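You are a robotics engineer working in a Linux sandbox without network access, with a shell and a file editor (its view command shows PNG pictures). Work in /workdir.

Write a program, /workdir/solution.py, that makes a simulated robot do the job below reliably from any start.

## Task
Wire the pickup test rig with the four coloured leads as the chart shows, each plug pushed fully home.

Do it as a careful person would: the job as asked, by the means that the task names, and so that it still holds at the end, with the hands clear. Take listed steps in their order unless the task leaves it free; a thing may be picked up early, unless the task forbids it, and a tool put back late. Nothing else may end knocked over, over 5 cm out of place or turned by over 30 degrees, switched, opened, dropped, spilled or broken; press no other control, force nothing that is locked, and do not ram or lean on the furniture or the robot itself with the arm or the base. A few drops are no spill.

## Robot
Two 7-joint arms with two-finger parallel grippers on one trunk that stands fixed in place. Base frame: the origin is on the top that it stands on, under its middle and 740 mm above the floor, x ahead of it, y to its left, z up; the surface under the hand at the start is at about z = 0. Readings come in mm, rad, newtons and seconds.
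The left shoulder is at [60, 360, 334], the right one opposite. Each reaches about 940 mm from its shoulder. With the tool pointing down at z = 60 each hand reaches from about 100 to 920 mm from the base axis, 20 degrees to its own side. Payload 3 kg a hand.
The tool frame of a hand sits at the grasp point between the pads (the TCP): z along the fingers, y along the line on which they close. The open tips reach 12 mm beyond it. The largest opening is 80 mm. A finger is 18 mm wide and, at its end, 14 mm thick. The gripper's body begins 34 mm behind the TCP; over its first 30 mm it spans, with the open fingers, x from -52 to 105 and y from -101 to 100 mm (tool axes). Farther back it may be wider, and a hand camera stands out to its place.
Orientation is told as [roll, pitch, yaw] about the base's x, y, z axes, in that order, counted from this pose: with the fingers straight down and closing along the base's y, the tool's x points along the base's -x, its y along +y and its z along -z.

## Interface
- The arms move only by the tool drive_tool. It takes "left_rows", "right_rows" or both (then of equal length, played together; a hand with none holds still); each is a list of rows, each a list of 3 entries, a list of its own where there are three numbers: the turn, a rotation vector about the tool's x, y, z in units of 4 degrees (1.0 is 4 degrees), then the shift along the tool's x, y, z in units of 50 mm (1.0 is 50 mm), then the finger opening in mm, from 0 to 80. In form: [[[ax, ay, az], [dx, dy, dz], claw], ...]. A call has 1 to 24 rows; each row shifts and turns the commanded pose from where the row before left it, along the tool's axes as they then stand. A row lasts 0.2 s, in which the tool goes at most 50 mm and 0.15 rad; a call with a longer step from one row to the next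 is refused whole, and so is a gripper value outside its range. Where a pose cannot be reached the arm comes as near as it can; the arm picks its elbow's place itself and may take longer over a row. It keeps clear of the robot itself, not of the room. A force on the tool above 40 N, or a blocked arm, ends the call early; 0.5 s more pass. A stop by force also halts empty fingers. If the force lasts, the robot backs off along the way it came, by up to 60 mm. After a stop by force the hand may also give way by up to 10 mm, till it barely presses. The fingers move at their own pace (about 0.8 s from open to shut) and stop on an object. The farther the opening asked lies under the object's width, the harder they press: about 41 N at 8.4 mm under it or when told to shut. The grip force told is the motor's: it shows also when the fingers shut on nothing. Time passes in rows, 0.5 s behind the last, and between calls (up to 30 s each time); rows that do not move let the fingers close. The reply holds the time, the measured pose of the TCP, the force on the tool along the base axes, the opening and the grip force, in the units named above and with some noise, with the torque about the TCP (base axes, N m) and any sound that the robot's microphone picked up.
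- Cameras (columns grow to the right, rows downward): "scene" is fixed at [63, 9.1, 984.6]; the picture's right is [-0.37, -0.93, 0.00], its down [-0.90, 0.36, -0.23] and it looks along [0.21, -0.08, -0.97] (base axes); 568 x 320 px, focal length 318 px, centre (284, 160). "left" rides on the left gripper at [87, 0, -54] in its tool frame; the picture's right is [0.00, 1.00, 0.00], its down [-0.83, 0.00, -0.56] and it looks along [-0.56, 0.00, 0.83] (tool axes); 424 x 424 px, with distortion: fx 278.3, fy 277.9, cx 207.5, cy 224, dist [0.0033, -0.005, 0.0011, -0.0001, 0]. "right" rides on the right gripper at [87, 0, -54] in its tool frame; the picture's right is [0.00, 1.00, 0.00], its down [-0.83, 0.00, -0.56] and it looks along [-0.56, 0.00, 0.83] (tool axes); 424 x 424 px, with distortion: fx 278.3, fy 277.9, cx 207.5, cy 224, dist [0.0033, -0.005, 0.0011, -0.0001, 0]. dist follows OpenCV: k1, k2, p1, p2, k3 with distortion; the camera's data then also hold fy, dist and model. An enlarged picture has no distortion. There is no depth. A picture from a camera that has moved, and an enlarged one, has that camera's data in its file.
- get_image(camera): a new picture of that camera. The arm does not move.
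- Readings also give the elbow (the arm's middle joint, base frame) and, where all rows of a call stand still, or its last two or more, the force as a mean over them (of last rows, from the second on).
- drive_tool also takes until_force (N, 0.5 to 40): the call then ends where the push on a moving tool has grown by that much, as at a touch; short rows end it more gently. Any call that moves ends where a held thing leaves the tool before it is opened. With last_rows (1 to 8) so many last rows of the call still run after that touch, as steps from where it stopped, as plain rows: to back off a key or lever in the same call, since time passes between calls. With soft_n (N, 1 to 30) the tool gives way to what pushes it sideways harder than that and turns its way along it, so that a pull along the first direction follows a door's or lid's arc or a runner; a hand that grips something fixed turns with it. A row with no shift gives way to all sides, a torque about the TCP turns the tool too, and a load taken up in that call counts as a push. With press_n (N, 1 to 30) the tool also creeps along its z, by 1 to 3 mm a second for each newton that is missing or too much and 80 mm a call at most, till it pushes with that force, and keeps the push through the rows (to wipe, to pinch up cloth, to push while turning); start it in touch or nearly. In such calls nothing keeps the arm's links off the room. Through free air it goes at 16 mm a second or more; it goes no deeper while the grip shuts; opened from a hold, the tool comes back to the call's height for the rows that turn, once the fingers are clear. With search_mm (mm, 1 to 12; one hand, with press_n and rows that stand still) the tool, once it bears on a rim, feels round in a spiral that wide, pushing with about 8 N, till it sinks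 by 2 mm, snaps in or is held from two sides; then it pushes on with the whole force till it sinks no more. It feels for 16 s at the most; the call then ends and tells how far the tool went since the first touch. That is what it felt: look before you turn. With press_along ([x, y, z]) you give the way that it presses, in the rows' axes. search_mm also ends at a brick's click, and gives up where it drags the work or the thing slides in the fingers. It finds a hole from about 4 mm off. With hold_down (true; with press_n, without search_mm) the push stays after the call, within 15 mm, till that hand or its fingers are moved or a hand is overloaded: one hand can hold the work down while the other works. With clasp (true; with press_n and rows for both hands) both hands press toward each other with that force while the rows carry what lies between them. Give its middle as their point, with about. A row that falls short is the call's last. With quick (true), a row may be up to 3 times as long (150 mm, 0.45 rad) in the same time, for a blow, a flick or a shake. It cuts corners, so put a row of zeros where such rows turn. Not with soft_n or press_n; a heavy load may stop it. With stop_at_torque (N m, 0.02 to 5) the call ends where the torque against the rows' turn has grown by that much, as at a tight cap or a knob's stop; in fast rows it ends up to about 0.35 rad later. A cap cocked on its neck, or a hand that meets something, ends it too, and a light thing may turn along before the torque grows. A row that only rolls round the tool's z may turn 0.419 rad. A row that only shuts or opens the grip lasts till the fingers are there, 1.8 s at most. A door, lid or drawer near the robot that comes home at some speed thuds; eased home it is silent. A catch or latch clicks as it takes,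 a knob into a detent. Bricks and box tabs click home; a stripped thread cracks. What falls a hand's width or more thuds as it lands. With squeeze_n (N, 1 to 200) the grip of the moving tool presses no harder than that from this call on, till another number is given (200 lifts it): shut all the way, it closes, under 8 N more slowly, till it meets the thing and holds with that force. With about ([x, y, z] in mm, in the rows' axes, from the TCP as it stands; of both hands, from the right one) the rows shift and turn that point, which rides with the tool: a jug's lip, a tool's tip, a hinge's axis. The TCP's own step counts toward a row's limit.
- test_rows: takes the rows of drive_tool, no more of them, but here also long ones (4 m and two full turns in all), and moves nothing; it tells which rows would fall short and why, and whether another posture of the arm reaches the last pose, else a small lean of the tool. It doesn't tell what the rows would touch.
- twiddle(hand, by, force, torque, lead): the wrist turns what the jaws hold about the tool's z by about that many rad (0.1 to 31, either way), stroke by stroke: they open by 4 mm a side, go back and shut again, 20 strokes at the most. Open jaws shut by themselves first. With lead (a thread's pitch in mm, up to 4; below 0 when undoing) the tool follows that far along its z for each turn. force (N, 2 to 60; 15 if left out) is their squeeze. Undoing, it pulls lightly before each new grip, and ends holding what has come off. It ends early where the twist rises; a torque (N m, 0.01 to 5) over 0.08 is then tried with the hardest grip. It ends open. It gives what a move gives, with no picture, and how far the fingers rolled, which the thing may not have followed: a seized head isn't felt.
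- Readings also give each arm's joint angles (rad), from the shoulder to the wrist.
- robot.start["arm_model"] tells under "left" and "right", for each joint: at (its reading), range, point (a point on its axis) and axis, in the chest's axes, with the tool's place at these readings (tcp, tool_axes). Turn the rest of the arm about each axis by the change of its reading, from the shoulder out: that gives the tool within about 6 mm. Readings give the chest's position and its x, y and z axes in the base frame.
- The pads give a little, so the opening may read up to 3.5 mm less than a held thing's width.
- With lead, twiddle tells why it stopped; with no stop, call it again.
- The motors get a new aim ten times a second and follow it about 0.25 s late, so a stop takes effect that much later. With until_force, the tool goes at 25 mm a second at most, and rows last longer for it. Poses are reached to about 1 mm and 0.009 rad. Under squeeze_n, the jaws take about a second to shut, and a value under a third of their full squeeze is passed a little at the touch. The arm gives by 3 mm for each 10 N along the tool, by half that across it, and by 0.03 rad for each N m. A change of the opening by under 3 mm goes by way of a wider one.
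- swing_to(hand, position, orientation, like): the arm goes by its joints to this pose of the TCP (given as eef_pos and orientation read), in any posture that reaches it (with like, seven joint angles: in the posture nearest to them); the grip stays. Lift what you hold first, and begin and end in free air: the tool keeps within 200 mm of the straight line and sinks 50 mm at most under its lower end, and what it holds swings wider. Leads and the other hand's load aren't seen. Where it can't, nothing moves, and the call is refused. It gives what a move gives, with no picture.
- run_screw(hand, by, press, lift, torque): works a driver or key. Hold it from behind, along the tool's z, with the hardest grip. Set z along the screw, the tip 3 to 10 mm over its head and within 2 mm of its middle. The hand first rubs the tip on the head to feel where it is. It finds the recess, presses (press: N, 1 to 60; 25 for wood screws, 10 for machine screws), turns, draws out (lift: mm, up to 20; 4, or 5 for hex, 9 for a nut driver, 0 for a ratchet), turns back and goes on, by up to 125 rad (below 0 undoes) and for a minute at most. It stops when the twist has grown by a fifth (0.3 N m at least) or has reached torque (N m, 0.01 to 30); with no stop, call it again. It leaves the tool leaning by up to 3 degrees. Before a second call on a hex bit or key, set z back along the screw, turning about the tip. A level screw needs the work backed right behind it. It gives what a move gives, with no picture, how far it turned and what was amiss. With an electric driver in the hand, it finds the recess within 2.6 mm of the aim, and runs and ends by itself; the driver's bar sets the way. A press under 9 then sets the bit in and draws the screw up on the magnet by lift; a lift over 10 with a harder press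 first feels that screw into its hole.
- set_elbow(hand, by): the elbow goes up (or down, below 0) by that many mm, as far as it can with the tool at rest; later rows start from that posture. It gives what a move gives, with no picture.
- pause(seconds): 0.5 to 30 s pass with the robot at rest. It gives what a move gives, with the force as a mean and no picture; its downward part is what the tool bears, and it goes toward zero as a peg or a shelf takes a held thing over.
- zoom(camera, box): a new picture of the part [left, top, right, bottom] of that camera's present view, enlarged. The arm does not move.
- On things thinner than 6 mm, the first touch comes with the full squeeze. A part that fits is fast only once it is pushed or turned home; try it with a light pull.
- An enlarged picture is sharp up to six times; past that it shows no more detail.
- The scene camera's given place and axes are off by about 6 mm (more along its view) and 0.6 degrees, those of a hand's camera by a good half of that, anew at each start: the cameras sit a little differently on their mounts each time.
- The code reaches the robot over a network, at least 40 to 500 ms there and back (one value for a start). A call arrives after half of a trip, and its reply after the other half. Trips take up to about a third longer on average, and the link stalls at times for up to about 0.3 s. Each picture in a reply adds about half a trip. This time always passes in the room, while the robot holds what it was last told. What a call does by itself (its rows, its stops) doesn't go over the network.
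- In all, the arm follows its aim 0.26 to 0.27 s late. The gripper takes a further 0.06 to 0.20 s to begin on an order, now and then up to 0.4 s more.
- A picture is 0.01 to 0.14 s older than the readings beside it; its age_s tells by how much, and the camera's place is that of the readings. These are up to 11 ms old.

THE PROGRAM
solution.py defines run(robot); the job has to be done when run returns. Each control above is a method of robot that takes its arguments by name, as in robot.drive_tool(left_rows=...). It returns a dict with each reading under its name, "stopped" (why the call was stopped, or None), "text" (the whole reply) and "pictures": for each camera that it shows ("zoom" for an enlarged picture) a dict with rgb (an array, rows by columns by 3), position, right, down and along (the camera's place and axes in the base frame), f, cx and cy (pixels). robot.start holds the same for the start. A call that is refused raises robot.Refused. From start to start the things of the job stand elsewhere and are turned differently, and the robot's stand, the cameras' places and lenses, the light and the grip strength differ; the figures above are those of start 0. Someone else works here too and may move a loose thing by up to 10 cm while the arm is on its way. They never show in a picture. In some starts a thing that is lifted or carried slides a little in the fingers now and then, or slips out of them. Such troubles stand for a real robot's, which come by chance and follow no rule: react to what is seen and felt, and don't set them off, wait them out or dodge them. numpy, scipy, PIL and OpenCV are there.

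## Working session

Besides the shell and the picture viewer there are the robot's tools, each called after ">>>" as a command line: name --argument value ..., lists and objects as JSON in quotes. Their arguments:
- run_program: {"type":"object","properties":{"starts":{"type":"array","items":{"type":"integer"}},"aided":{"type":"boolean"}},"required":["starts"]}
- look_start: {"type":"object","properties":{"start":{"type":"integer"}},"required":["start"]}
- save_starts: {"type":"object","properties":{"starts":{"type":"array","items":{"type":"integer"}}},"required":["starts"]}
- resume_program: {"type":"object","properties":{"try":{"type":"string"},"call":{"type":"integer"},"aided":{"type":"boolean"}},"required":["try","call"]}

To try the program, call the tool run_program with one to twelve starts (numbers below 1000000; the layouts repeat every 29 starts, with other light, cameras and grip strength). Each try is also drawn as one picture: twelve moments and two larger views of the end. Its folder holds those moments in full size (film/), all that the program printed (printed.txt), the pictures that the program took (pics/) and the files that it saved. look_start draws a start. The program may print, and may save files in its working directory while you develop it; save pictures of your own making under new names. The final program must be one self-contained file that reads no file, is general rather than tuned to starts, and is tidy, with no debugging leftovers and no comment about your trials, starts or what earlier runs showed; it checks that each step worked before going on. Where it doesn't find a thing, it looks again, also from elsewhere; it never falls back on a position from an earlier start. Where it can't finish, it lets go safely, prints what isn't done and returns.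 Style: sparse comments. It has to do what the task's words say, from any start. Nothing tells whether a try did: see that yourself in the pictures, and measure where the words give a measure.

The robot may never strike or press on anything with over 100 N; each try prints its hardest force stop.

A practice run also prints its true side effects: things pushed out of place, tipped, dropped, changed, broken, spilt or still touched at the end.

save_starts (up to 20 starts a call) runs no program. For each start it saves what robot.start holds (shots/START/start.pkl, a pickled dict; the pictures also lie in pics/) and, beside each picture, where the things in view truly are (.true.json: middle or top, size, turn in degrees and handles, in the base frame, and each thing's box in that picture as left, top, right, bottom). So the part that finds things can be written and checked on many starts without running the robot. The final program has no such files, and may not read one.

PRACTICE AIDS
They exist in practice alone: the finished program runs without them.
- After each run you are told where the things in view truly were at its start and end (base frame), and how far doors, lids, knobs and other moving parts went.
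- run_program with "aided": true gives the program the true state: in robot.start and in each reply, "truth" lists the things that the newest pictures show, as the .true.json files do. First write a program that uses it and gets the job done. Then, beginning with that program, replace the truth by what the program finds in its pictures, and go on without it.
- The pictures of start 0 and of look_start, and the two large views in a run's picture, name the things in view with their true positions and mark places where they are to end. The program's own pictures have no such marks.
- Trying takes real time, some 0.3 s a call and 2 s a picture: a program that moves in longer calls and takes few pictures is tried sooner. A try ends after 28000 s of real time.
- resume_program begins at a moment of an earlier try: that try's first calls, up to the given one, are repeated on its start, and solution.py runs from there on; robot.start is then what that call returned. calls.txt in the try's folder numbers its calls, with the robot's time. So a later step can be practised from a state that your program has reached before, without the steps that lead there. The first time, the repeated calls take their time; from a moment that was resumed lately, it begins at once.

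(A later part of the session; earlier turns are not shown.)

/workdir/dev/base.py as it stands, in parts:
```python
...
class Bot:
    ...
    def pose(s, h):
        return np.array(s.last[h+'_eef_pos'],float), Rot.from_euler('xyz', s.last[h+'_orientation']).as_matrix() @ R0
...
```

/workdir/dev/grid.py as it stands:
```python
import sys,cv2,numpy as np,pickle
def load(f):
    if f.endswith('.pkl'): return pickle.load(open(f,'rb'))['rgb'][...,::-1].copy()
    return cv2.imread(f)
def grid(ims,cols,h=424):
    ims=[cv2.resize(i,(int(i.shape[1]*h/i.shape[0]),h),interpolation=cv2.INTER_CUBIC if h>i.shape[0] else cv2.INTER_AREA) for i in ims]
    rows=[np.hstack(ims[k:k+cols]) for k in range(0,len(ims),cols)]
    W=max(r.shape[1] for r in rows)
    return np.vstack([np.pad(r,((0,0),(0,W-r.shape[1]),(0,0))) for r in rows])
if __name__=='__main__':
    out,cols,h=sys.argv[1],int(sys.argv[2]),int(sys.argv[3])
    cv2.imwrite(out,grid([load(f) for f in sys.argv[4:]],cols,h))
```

```bash
cd /workdir
cd runs; python3 ../dev/grid.py ../v/g.png 5 340 $(for s in 7 13 16 26; do for n in right1 right1a left2 left3 chart; do echo 010_start$s/$n.pkl; done; done)
python3 - <<'E'
import pickle,numpy as np
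np.set_printoptions(precision=2,suppress=True,linewidth=200)
for s in (0,7):
  for n in 'right1 right2 right3 right4 left1 left2 left3 left4'.split():
    p=pickle.load(open(f'/workdir/runs/010_start{s}/{n}.pkl','rb'))
    print(s,n,p['R'].T@(p['position']-p['tcp']),p['R'].T@p['along']*100,p['R'].T@p['right']*100,p['f'],p['cx'],p['cy'])
print(p['keys'])
E
```

```text
0 right1 [ 87.66  -0.88 -53.71] [-56.24   0.02  82.69] [ -0.01 100.    -0.03] 276.8 207.2 224.8
0 right2 [ 87.74   0.71 -54.15] [-56.26  -0.16  82.67] [ -0.16 100.     0.08] 452.8 207.8 267.7
0 right3 [ 86.35  -1.13 -54.45] [-56.21   0.02  82.71] [ -0.07 100.    -0.07] 452.8 207.8 267.7
0 right4 [ 87.56  -0.51 -53.93] [-56.25  -0.09  82.67] [-0.1  99.99  0.04] 392.3 208.3 260.4
0 left1 [ 85.14  -0.18 -53.85] [-56.21   0.01  82.71] [  0.08 100.     0.04] 276.8 207.2 224.8
0 left2 [ 85.84   1.34 -53.2 ] [-56.2    0.04  82.71] [ -0.07 100.    -0.09] 452.8 207.8 267.7
0 left3 [ 85.57  -1.28 -53.21] [-56.16  -0.06  82.74] [  0.02 100.     0.09] 452.8 207.8 267.7
0 left4 [ 85.15  -0.4  -53.58] [-56.32  -0.07  82.64] [ -0.02 100.     0.07] 392.3 208.3 260.4
7 right1 [ 86.73  -0.97 -52.17] [-56.19   0.1   82.72] [ -0.14 100.    -0.22] 276.8 207.2 224.8
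7 right2 [ 86.76   0.79 -52.6 ] [-56.32   0.03  82.64] [ -0.04 100.    -0.06] 452.8 207.8 267.7
7 right3 [ 85.74  -1.18 -52.57] [-56.24  -0.05  82.68] [ -0.07 100.    -0.01] 452.8 207.8 267.7
7 right4 [ 86.99  -0.22 -52.43] [-56.22  -0.02  82.69] [ -0.1  100.    -0.04] 392.3 208.3 260.4
7 left1 [ 85.28  -0.67 -54.12] [-56.15   0.04  82.75] [  0.1  100.     0.02] 276.8 207.2 224.8
7 left2 [ 85.38   1.27 -53.42] [-56.18  -0.07  82.72] [ -0.02 100.     0.07] 452.8 207.8 267.7
7 left3 [ 86.38  -1.42 -53.3 ] [-56.23   0.07  82.69] [ -0.01 100.    -0.09] 452.8 207.8 267.7
7 left4 [ 85.03  -0.58 -53.56] [-56.14   0.03  82.75] [ 0.03 99.99 -0.02] 392.3 208.3 260.4
['stopped', 'text', '1.41 times; it has an f, cx and cy of its own', 'truth', 'pictures']
```

View /workdir/v/g.png

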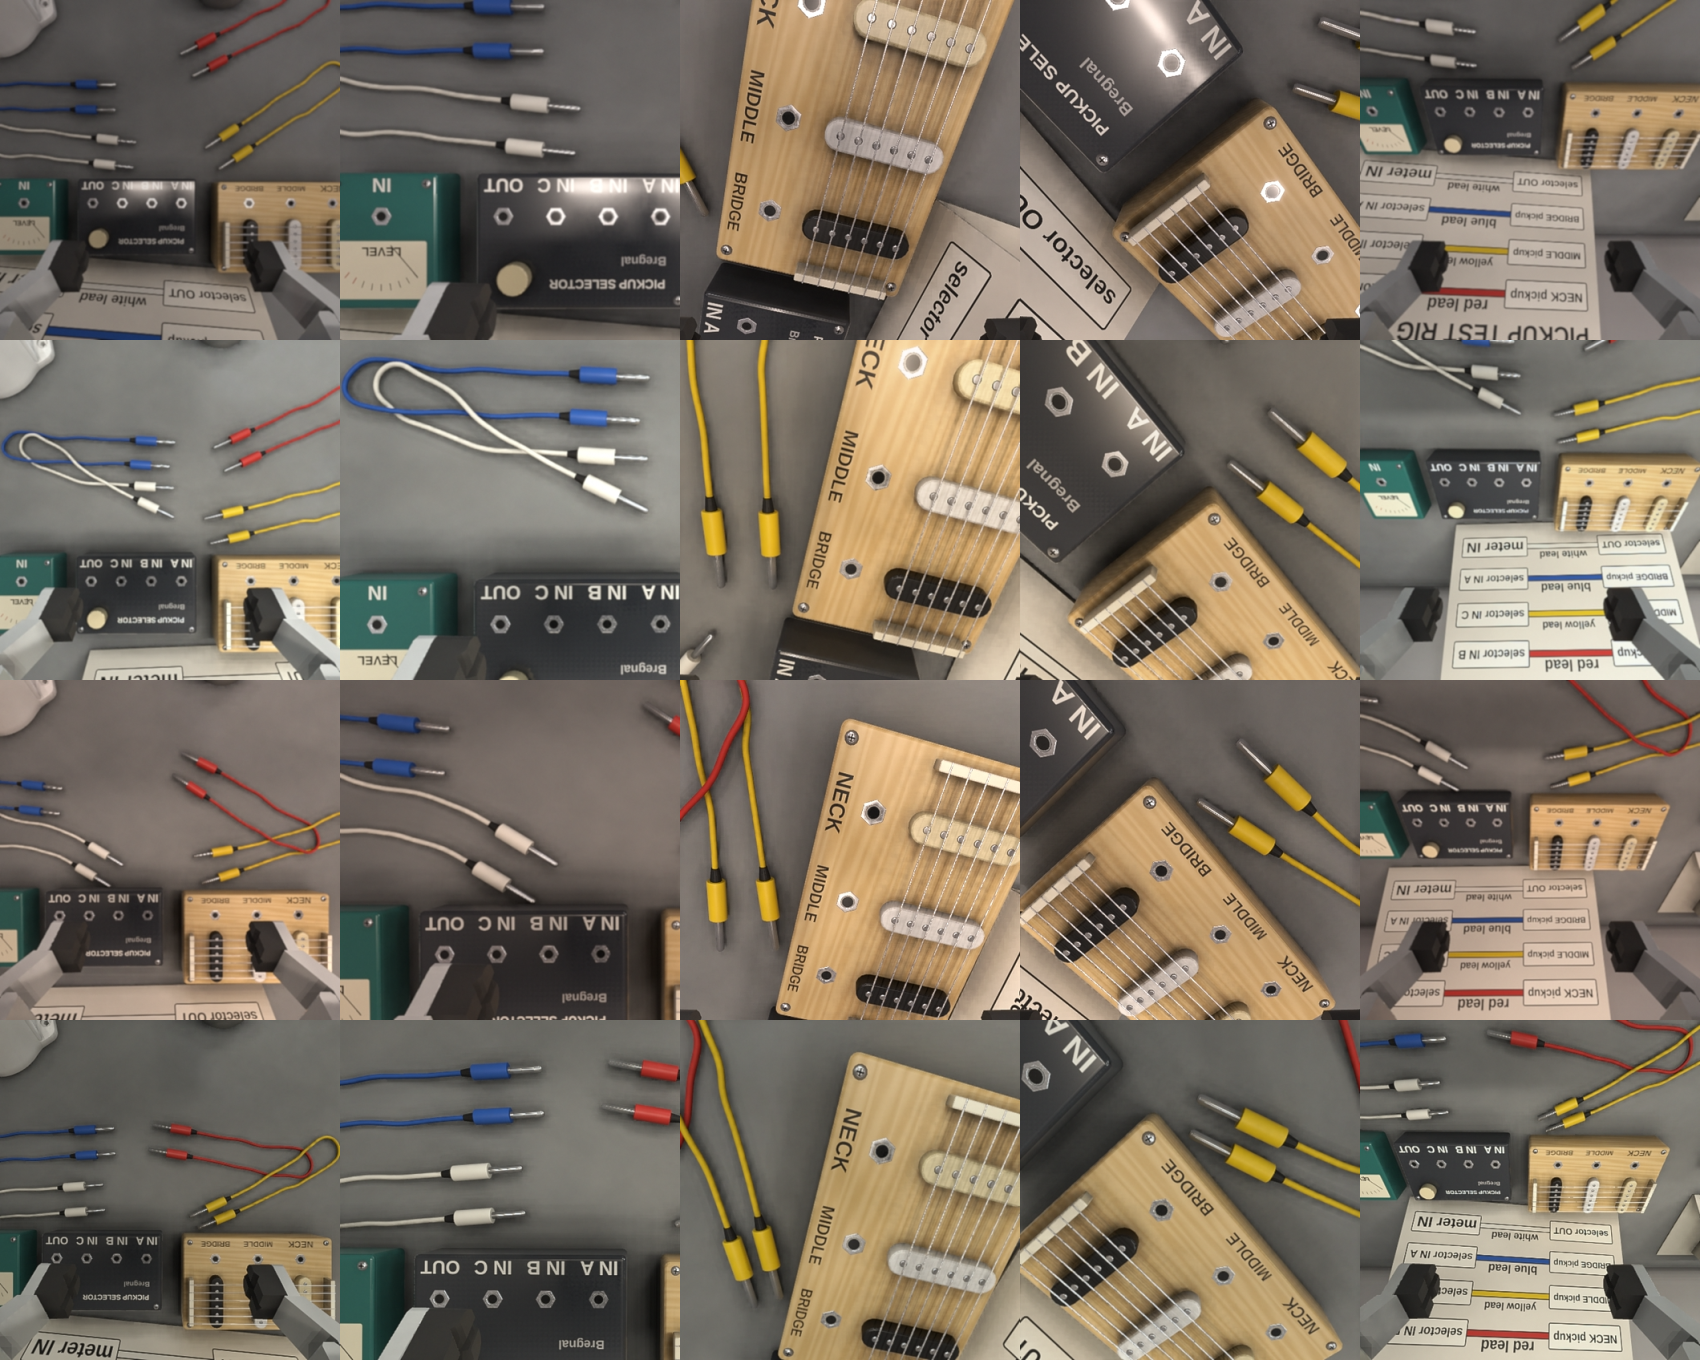

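```bash
cd /workdir; ls; echo ------; cat dev/base.py; echo ------; cat dev/kin.py; echo -----; cat dev/e3.py
```

```text
dev
pics
runs
shots
solution.py
start0
v
------
import numpy as np, cv2, pickle
from scipy.spatial.transform import Rotation as Rot
R0 = np.diag([-1., 1., -1.])
def rot(v): return Rot.from_rotvec(v).as_matrix()
def Rz(a): return rot([0,0,np.radians(a)])
def Ry(a): return rot([0,np.radians(a),0])
def Rx(a): return rot([np.radians(a),0,0])
class Bot:
    def __init__(s, robot):
        s.r = robot; s.last = robot.start; s.grip={h: min(80,robot.start[h+'_finger_gap']) for h in ('left','right')}; s.n=0
    def pose(s, h):
        return np.array(s.last[h+'_eef_pos'],float), Rot.from_euler('xyz', s.last[h+'_orientation']).as_matrix() @ R0
    def rows(s, h, p, R, step=45, turn=0.14, n=None):
        p0, Ra = s.pose(h)
        w = Rot.from_matrix(Ra.T @ R).as_rotvec(); d = np.asarray(p,float)-p0
        n = n or max(1, int(np.ceil(max(np.linalg.norm(d)/step, np.linalg.norm(w)/turn))))
        out=[]
        for i in range(n):
            Ri = Ra @ rot(w*i/n)
            out.append([list(np.degrees(w/n)/4), list(Ri.T @ d/n/50), s.grip[h]])
        return out
    def move(s, h, p, R, step=45, turn=0.14, **kw):
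        rows = s.rows(h,p,R,step,turn)
        for i in range(0,len(rows),24):
            s.last = s.r.drive_tool(**{h+'_rows': rows[i:i+24]}, **kw)
            if s.last['stopped']: print('STOP', s.last['stopped']); break
        q,Q = s.pose(h)
        print('move',h,np.round(p,1),'err',np.round(q-p,1),np.round(np.degrees(Rot.from_matrix(Q@R.T).as_rotvec()),2),'q',s.last[h+'_joint angles'],'F',s.last[h+'_force'],'t',s.last['clock'])
        return s.last
    def claw(s,h,g,**kw):
        s.grip[h]=g
        s.last = s.r.drive_tool(**{h+'_rows': [[[0,0,0],[0,0,0],g]]}, **kw)
        print('claw',g,s.last[h+'_finger_gap'],s.last[h+'_grip_force'],s.last[h+'_force'])
    def keep(s,name,pic):
        pickle.dump(pic,open(name+'.pkl','wb')); return pic
    def img(s,c,name):
        return s.keep(name,s.r.get_image(camera=c)['pictures'][c])
    def zoom(s,c,box,name):
        W,H=(568,320) if c=='scene' else (424,424)
        l,t,r,b=box; dx=max(0,-l)-max(0,r-W); dy=max(0,-t)-max(0,b-H); box=[l+dx,t+dy,r+dx,b+dy]
        return s.keep(name,s.r.zoom(camera=c,box=[int(b) for b in box])['pictures']['zoom'])
def project(pic,P):
    d=np.asarray(P,float)-pic['position']; z=d@pic['along']
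    return np.stack([pic['cx']+pic['f']*(d@pic['right'])/z, pic['cy']+pic.get('fy',pic['f'])*(d@pic['down'])/z],-1)
def ray(pic,uv):
    uv=np.asarray(uv,float)
    return pic['along']+((uv[...,0]-pic['cx'])/pic['f'])[...,None]*pic['right']+((uv[...,1]-pic['cy'])/pic.get('fy',pic['f']))[...,None]*pic['down']
def onz(pic,uv,z):
    r=ray(pic,uv); return pic['position']+r*((z-pic['position'][2])/r[...,2])[...,None]
------
import numpy as np, pickle
from base import *
def skew(a): return np.array([[0,-a[2],a[1]],[a[2],0,-a[0]],[-a[1],a[0],0]])
class Arm:
    def __init__(s,start,h):
        m=start['arm_model'][h]; C=np.array(start['chest axes']).T; c=np.array(start['chest position'])
        s.at=np.array(m['at']); s.lo,s.hi=np.array(m['range']).T
        s.pt=np.array(m['point'])@C.T+c; s.ax=np.array(m['axis'])@C.T; s.ax/=np.linalg.norm(s.ax,axis=1)[:,None]
        s.tcp=C@np.array(m['tcp'])+c; s.R=C@np.array(m['tool_axes']).T
        s.K=[skew(a) for a in s.ax]; s.K2=[k@k for k in s.K]
    def fk(s,q):
        R=np.eye(3); t=np.zeros(3); P=[];A=[]
        for i in range(7):
            P.append(R@s.pt[i]+t); A.append(R@s.ax[i]); d=q[i]-s.at[i]
            E=np.eye(3)+np.sin(d)*s.K[i]+(1-np.cos(d))*s.K2[i]
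            t=t+R@(s.pt[i]-E@s.pt[i]); R=R@E
        return R@s.tcp+t,R@s.R,np.array(P),np.array(A)
    def ik(s,p,R,q,fix=None,it=60):
        q=np.array(q,float)
        for _ in range(it):
            p0,Ra,P,A=s.fk(q)
            e=np.r_[(p-p0)/300,Rot.from_matrix(R@Ra.T).as_rotvec()]
            if np.abs(e).max()<2e-4: return q
            J=np.vstack([np.cross(A,p0-P).T/300,A.T])
            if fix is not None: J[:,fix]=0
            d=J.T@np.linalg.solve(J@J.T+1e-4*np.eye(6),e)
            q=np.clip(q+d*min(1,0.4/np.abs(d).max()),s.lo,s.hi)
        return None

def axrot(a,t):
    K=skew(a); t=np.asarray(t)[...,None,None]
    return np.eye(3)+np.sin(t)*K+(1-np.cos(t))*(K@K)
def ang(a,u,v):
    u=u-(u@a)[...,None]*a; v=v-(v@a)[...,None]*a
    return np.arctan2(np.cross(u,v)@a,(u*v).sum(-1))
def two(a,b,u,v,sg):
    # rot(a,t1) rot(b,t2) u = v, a perpendicular to b
    al=v@a; be=u@b; g2=(u*u).sum(-1)-al**2-be**2
    z=al[...,None]*a+be[...,None]*b+sg*np.sqrt(np.where(g2<0,np.nan,g2))[...,None]*np.cross(a,b)
    return ang(a,z,v),ang(b,u,z)
mv=lambda M,v:(M@v[...,None])[...,0]
def allik(s,p,R,n=60):
    q7=np.linspace(s.lo[6],s.hi[6],n); S=s.pt[0]; W=s.pt[4]; A=s.ax
    Rt=R@s.R.T; E7=axrot(A[6],-(q7-s.at[6]))
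    R6=Rt@E7; w=p+mv(Rt,s.pt[6]+mv(E7,W-s.pt[6])-s.tcp)
    u=W-s.pt[3]; v=S-s.pt[3]; d2=((w-S)**2).sum(-1)
    c=(u@u+v@v-d2)/(2*np.linalg.norm(u)*np.linalg.norm(v)); c=np.where(np.abs(c)>1,np.nan,c)
    out=[]
    for s4 in (1,-1):
        t4=ang(A[3],u,v)+s4*np.arccos(c); E4=axrot(A[3],t4)
        s4v=s.pt[3]+mv(E4.transpose(0,2,1),v)-W; s6v=mv(R6.transpose(0,2,1),S-w)
        for s5 in (1,-1):
            t5,t6=two(A[4],A[5],s6v,s4v,s5)
            R3=R6@(E4@axrot(A[4],t5)@axrot(A[5],t6)).transpose(0,2,1)
            for s2 in (1,-1):
                t1,t2=two(A[0],A[1],np.tile(A[2],(n,1)),mv(R3,A[2]),s2)
                E3=(axrot(A[0],t1)@axrot(A[1],t2)).transpose(0,2,1)@R3
                t3=ang(A[2],np.tile(A[3],(n,1)),mv(E3,A[3]))
                q=np.stack([t1,t2,t3,t4,t5,t6,q7-s.at[6]],1)+s.at
                q=(q-s.lo+1e-9)%(2*np.pi)+s.lo-1e-9
                out.append(q[np.all(q<=s.hi+1e-6,1)])
    return np.vstack(out)
def segd(a,b,c,d,n=8):
    t=np.linspace(0,1,n)[:,None]; P=a+(b-a)*t
    e=d-c; k=np.clip((P-c)@e/(e@e+1e-9),0,1)[:,None]
    return np.linalg.norm(P-c-k*e,axis=1).min()
def caps(s,q):
    p,R,P,A=s.fk(q)
    T=lambda *v:p+R@np.array(v,float)
    fore0=P[4]+A[4]*np.sign(A[4]@(P[3]-P[4]))*384
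    return dict(up=(P[0],P[2],65),elb=(P[3]-A[3]*55,P[3]+A[3]*55,62),fore=(fore0,P[4],60),wr=(P[4]-A[5]*40,P[4]+A[5]*40,55),
      l6=(P[4],P[6],55),l7=(T(0,0,-260),T(0,0,-130),48),hand=(T(0,-75,-65),T(0,75,-65),32),cam=(T(94,0,-67),T(40,0,-90),19))
def clear(s,q):
    c=caps(s,q); S=s.pt[0]; p,R,P,A=s.fk(q); res={}
    O=S*[1,-1,1]
    for k,(a,b,r) in c.items():
        res[k+'-post']=min(segd(a,b,np.array([10,0,0.]),np.array([10,0,1000.]))-r-25,segd(a,b,np.array([20,0,0.]),np.array([40,0,90.]))-r-45)
        res[k+'-wall']=min(a[1],b[1])-r+540
        if k not in('up','elb'):
            res[k+'-own']=min(segd(a,b,S*[1,1,0],S)-r-75,segd(a,b,S-A[1]*55,S+A[1]*55)-r-65)
            res[k+'-oth']=segd(a,b,O*[1,1,0],O)-r-100
        if k in('wr','l6','l7','hand','cam'): res[k+'-up']=segd(a,b,P[0],P[2])-r-60
        if k in('elb','fore','wr','l6','l7'): res[k+'-tab']=min(a[2],b[2])-r-20
    k=min(res,key=res.get); return res[k],k
def best(s,p,R,n=60):
    Q=allik(s,np.array(p,float),R,n); b=None
    for q in Q:
        m=np.minimum(q-s.lo,s.hi-q).min()
        if b is not None and m*200<b[0]: continue
        c,k=clear(s,q); sc=min(m*200,c)
        if b is None or sc>b[0]: b=(sc,q,round(m,2),round(c),k)
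    return b
-----
def frame(z,x):
    z=np.array(z,float); z/=np.linalg.norm(z); x=np.array(x,float); x=x-z*(x@z); x/=np.linalg.norm(x)
    return np.column_stack([x,np.cross(z,x),z])
def look(b,c,P,half,name):
    p=b.img(c,name+'_'); u,v=project(p,P); return b.zoom(c,[u-half,v-half,u+half,v+half],name)
def rest(b,h,p):
    b.last=b.r.pause(seconds=0.5); print('   rest err',np.round(b.pose(h)[0]-p,1),b.last[h+'_force'],b.last[h+'_finger_gap'])
def run(robot):
    b=Bot(robot)
    b.move('left',[400,280,300],Rz(-45)@R0)
    c=np.array([318,12,7.]); u=np.array([-.215,-.977,0])
    g=c+22*u; RA=frame([0,0,-1],u)
    b.grip['right']=24
    b.move('right',[g[0],g[1],200],RA); rest(b,'right',[g[0],g[1],200])
    b.move('right',[g[0],g[1],40],RA); rest(b,'right',[g[0],g[1],40])
    b.move('right',[g[0],g[1],40],RA); rest(b,'right',[g[0],g[1],40])
    b.img('right','a')
    b.move('right',[g[0],g[1],5],RA,step=10,until_force=4)
    rest(b,'right',[g[0],g[1],5])
    p,_=b.pose('right'); b.move('right',p+[0,0,1.5],RA)
    b.claw('right',0)
    b.img('right','b')
    b.move('right',[g[0],g[1],100],RA,step=25)
    be=np.radians(35); u=np.array([0,-np.cos(be),-np.sin(be)]); zA=np.array([0,np.sin(be),-np.cos(be)])
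    RA=frame(zA,u); H=np.array([300,-10,170.])
    b.move('right',H,RA); rest(b,'right',H)
    b.img('right','c')
    b.move('left',[470,60,260],Ry(65)@R0@Rz(0)) if 0 else None
    a=np.radians(50); zB=np.array([0,-np.cos(a),-np.sin(a)]); RB=frame(zB,[0,1,0])
    S=b.pose('right')[0]+5.5*zA; G=S-38*u
    b.grip['left']=34
    b.move('left',G-100*zB,RB); rest(b,'left',G-100*zB)
    b.img('left','d')
    sp=robot.start['pictures']['scene']; U,V=project(sp,H); b.zoom('scene',[U-70,V-45,U+70,V+45],'s1')
    b.move('left',G-30*zB,RB,step=15); b.img('left','e')
    b.move('left',G,RB,step=8); rest(b,'left',G)
    b.img('left','f'); b.img('right','f2')
    b.claw('left',0); rest(b,'left',G); print(b.last['right_force'])
    b.claw('right',30)
    b.move('right',H-60*zA+20*u,RA)
    b.img('left','g'); b.img('right','g2')
    b.move('right',[380,-200,200],Rz(90)@Ry(-40)@R0)
    RI=Ry(15)@R0
    b.move('left',[400,92,170],RI)
    b.img('left','h'); look(b,'right',[400,92,130],70,'h2')
```

```bash
cd /workdir; cat dev/e6.py; cat dev/e5.py; cat dev/grid.py; ls runs; ls runs/010_start0; ls shots/0 shots/0/pics; cat shots/0/pics/*scene*.true.json | head -c 3000
```

```text
def snap(b,h,name,box=(0,0,424,424)):
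    r=b.r.zoom(camera=h,box=list(box)); pic=r['pictures']['zoom']
    p,R=b.pose(h); pic['tcp']=p; pic['R']=R; pic['hand']=h; pic['keys']=list(r.keys())
    pickle.dump(pic,open(name+'.pkl','wb'))
def go(b,h,p,R):
    b.move(h,p,R); b.last=b.r.pause(seconds=0.5)
def run(robot):
    b=Bot(robot)
    for h,s in (('left',1),('right',-1)):
        p,R=b.pose(h); b.move(h,[p[0]-30,p[1],max(p[2],340)],R0); b.move(h,[400,s*330,320],R0)
    for h,s in (('right',-1),('left',1)):
        c=-70
        go(b,h,[370,c+s*20,260],Ry(34)@R0); snap(b,h,h+'1')
        snap(b,h,h+'1a',(0,100,240,340)); snap(b,h,h+'1b',(184,100,424,340))
        go(b,h,[400,c+s*130,190],Rz(-s*75)@Ry(10)@R0); snap(b,h,h+'2',(80,60,340,320))
        go(b,h,[400,c+s*60,190],Rz(s*50)@Ry(10)@R0); snap(b,h,h+'3',(80,60,340,320))
        go(b,h,[380,c-s*150,180],Rz(-s*20)@Ry(20)@R0); snap(b,h,h+'4',(60,40,360,340))
        if h=='right':
            go(b,h,[330,c,300],Ry(-5)@R0); snap(b,h,'chart')
        b.move(h,[400,s*330,320],R0)
def look(b,c,P,half,name):
    p=b.img(c,name+'_'); u,v=project(p,P); return b.zoom(c,[u-half,v-half,u+half,v+half],name)
def show(r): print(r['clock'],r['left_eef_pos'],r['left_orientation'],r['left_force'],r['left_ft_torque'],r['stopped'],[l for l in r['text'].split('\n') if not l.startswith(('left_','right_','chest','clock','left j','right j'))])
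def run(robot):
    b=Bot(robot); b.grip={'left':0,'right':30}
    RI=Ry(15)@R0
    b.move('left',[413.3,93,97],RI,step=20)
    Z=[[0,0,0],[0,0,0],0]
    r=b.last=robot.drive_tool(left_rows=[Z]*10,press_n=15,search_mm=5,press_along=list(RI.T@[0,0,-1])); show(r)
    look(b,'right',[412,92,70],35,'a')
    for i in range(4):
        r=robot.drive_tool(left_rows=[[[0,0,0],list(RI.T@[0,0,-2/50]),0],Z,Z]); b.last=r; show(r)
        if r['left_force'][2]>25: break
    look(b,'right',[412,92,70],35,'b'); b.img('left','b2')
    for i in range(8):
        r=robot.drive_tool(left_rows=[[[0,0,0],list(RI.T@[0,0,2/50]),0],Z,Z]); b.last=r; show(r)
        if r['left_force'][2]<-3: break
    b.claw('left',26)
    p,R=b.pose('left')
    b.move('left',p+[0,0,110],RI,step=20)
    b.move('left',[380,120,260],Ry(25)@R0)
    b.img('left','c'); b.img('right','c2'); b.img('scene','c3')
import sys,cv2,numpy as np,pickle
def load(f):
    if f.endswith('.pkl'): return pickle.load(open(f,'rb'))['rgb'][...,::-1].copy()
    return cv2.imread(f)
def grid(ims,cols,h=424):
    ims=[cv2.resize(i,(int(i.shape[1]*h/i.shape[0]),h),interpolation=cv2.INTER_CUBIC if h>i.shape[0] else cv2.INTER_AREA) for i in ims]
    rows=[np.hstack(ims[k:k+cols]) for k in range(0,len(ims),cols)]
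    W=max(r.shape[1] for r in rows)
    return np.vstack([np.pad(r,((0,0),(0,W-r.shape[1]),(0,0))) for r in rows])
if __name__=='__main__':
    out,cols,h=sys.argv[1],int(sys.argv[2]),int(sys.argv[3])
    cv2.imwrite(out,grid([load(f) for f in sys.argv[4:]],cols,h))
002_start1
004_start0
005_start0
006_start0
007_start0
008_start0
009_start0
010_start0
010_start13
010_start16
010_start17
010_start21
010_start25
010_start26
010_start5
010_start7
010_start8
calls.txt
chart.pkl
film
film.png
left1.pkl
left1a.pkl
left1b.pkl
left2.pkl
left3.pkl
left4.pkl
pics
printed.txt
right1.pkl
right1a.pkl
right1b.pkl
right2.pkl
right3.pkl
right4.pkl
solution.py
shots/0:
pics
start.pkl

shots/0/pics:
000_left.json
000_left.png
000_left.true.json
000_right.json
000_right.png
000_right.true.json
000_scene.json
000_scene.png
000_scene.true.json
{"time_s": 0.0, "things": [{"name": "red patch lead", "centre": [102.0, 62.0, 3.0], "corners": [[43.0, 124.0, 2.0], [138.0, -35.0, 7.0], [172.0, -14.0, 7.0], [68.0, 143.0, 2.0]], "top_z": 7.0, "box": [240, 200, 288, 258]}, {"name": "red jack plug", "centre": [156.0, -63.0, 7.0], "size": [14.0, 14.0, 72.0], "yaw": -141.0, "tilt": 90, "foot_top_z": [0.0, 14.0], "box": [286, 189, 302, 208]}, {"name": "red jack plug", "centre": [190.0, -42.0, 7.0], "size": [14.0, 14.0, 72.0], "yaw": 9.0, "tilt": 90, "foot_top_z": [0.0, 14.0], "box": [276, 182, 291, 201]}, {"name": "yellow patch lead", "centre": [330.0, 149.0, 3.0], "corners": [[287.0, 55.0, 7.0], [326.0, 45.0, 7.0], [364.0, 229.0, 2.0], [332.0, 235.0, 2.0]], "top_z": 7.0, "box": [181, 161, 243, 183]}, {"name": "yellow jack plug", "centre": [279.0, 22.0, 7.0], "size": [14.0, 14.0, 72.0], "yaw": 173.0, "tilt": 90, "foot_top_z": [0.0, 14.0], "box": [243, 170, 266, 175]}, {"name": "yellow jack plug", "centre":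 [318.0, 12.0, 7.0], "size": [14.0, 14.0, 72.0], "yaw": 179.0, "tilt": 90, "foot_top_z": [0.0, 14.0], "box": [242, 157, 264, 163]}, {"name": "blue patch lead", "centre": [281.0, -370.0, 5.0], "corners": [[222.0, -286.0, 7.0], [309.0, -455.0, 6.0], [337.0, -441.0, 2.0], [252.0, -270.0, 7.0]], "top_z": 7.0, "box": [343, 106, 388, 154]}, {"name": "blue jack plug", "centre": [206.0, -256.0, 7.0], "size": [14.0, 14.0, 72.0], "yaw": 28.0, "tilt": 90, "foot_top_z": [-1.0, 15.0], "box": [338, 153, 353, 171]}, {"name": "blue jack plug", "centre": [238.0, -239.0, 7.0], "size": [14.0, 14.0, 72.0], "yaw": 24.0, "tilt": 90, "foot_top_z": [-1.0, 15.0], "box": [328, 147, 344, 163]}, {"name": "white patch lead", "centre": [283.0, -360.0, 6.0], "corners": [[251.0, -444.0, 3.0], [277.0, -451.0, 2.0], [308.0, -260.0, 7.0], [287.0, -263.0, 7.0]], "top_z": 11.0, "box": [334, 120, 393, 138]}, {"name": "white jack plug", "centre": [283.0, -230.0, 8.0], "size": [14.0, 14.0, 72.0], "yaw": 172.0, "tilt": 92, "foot_top_z": [-1.0, 17.0], "box": [318, 138, 338, 148]}, {"name": "white jack plug", "centre": [316.0, -227.0, 7.0], "size": [14.0, 14.0, 72.0], "yaw": 161.0, "tilt": 90, "foot_top_z": [0.0, 14.0], "box": [312, 131, 334, 136]}, {"name": "wiring chart", "centre": [612.0, -164.0, 133.0], "size": [420.0, 183.0, 265.0], "yaw": -91.0, "tilt": 0, "foot_top_z": [0.0, 265.0], "box": [192, 0, 339, 106]}]}
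```

```bash
cd /workdir; python3 dev/grid.py v/re1.png 3 424 runs/010_start0/right1.pkl runs/010_start0/right2.pkl runs/010_start0/chart.pkl runs/010_start16/right1.pkl runs/010_start21/left1.pkl runs/010_start26/left1.pkl; python3 dev/grid.py v/re2.png 4 380 runs/007_start0/{a,b,c,d,e,f,f2,g,h,h2,s1}.pkl; ls runs/007_start0
```

```text
a.pkl
b.pkl
c.pkl
calls.txt
d.pkl
e.pkl
f.pkl
f2.pkl
film
film.png
g.pkl
g2.pkl
h.pkl
h2.pkl
h2_.pkl
pics
printed.txt
s1.pkl
solution.py
```

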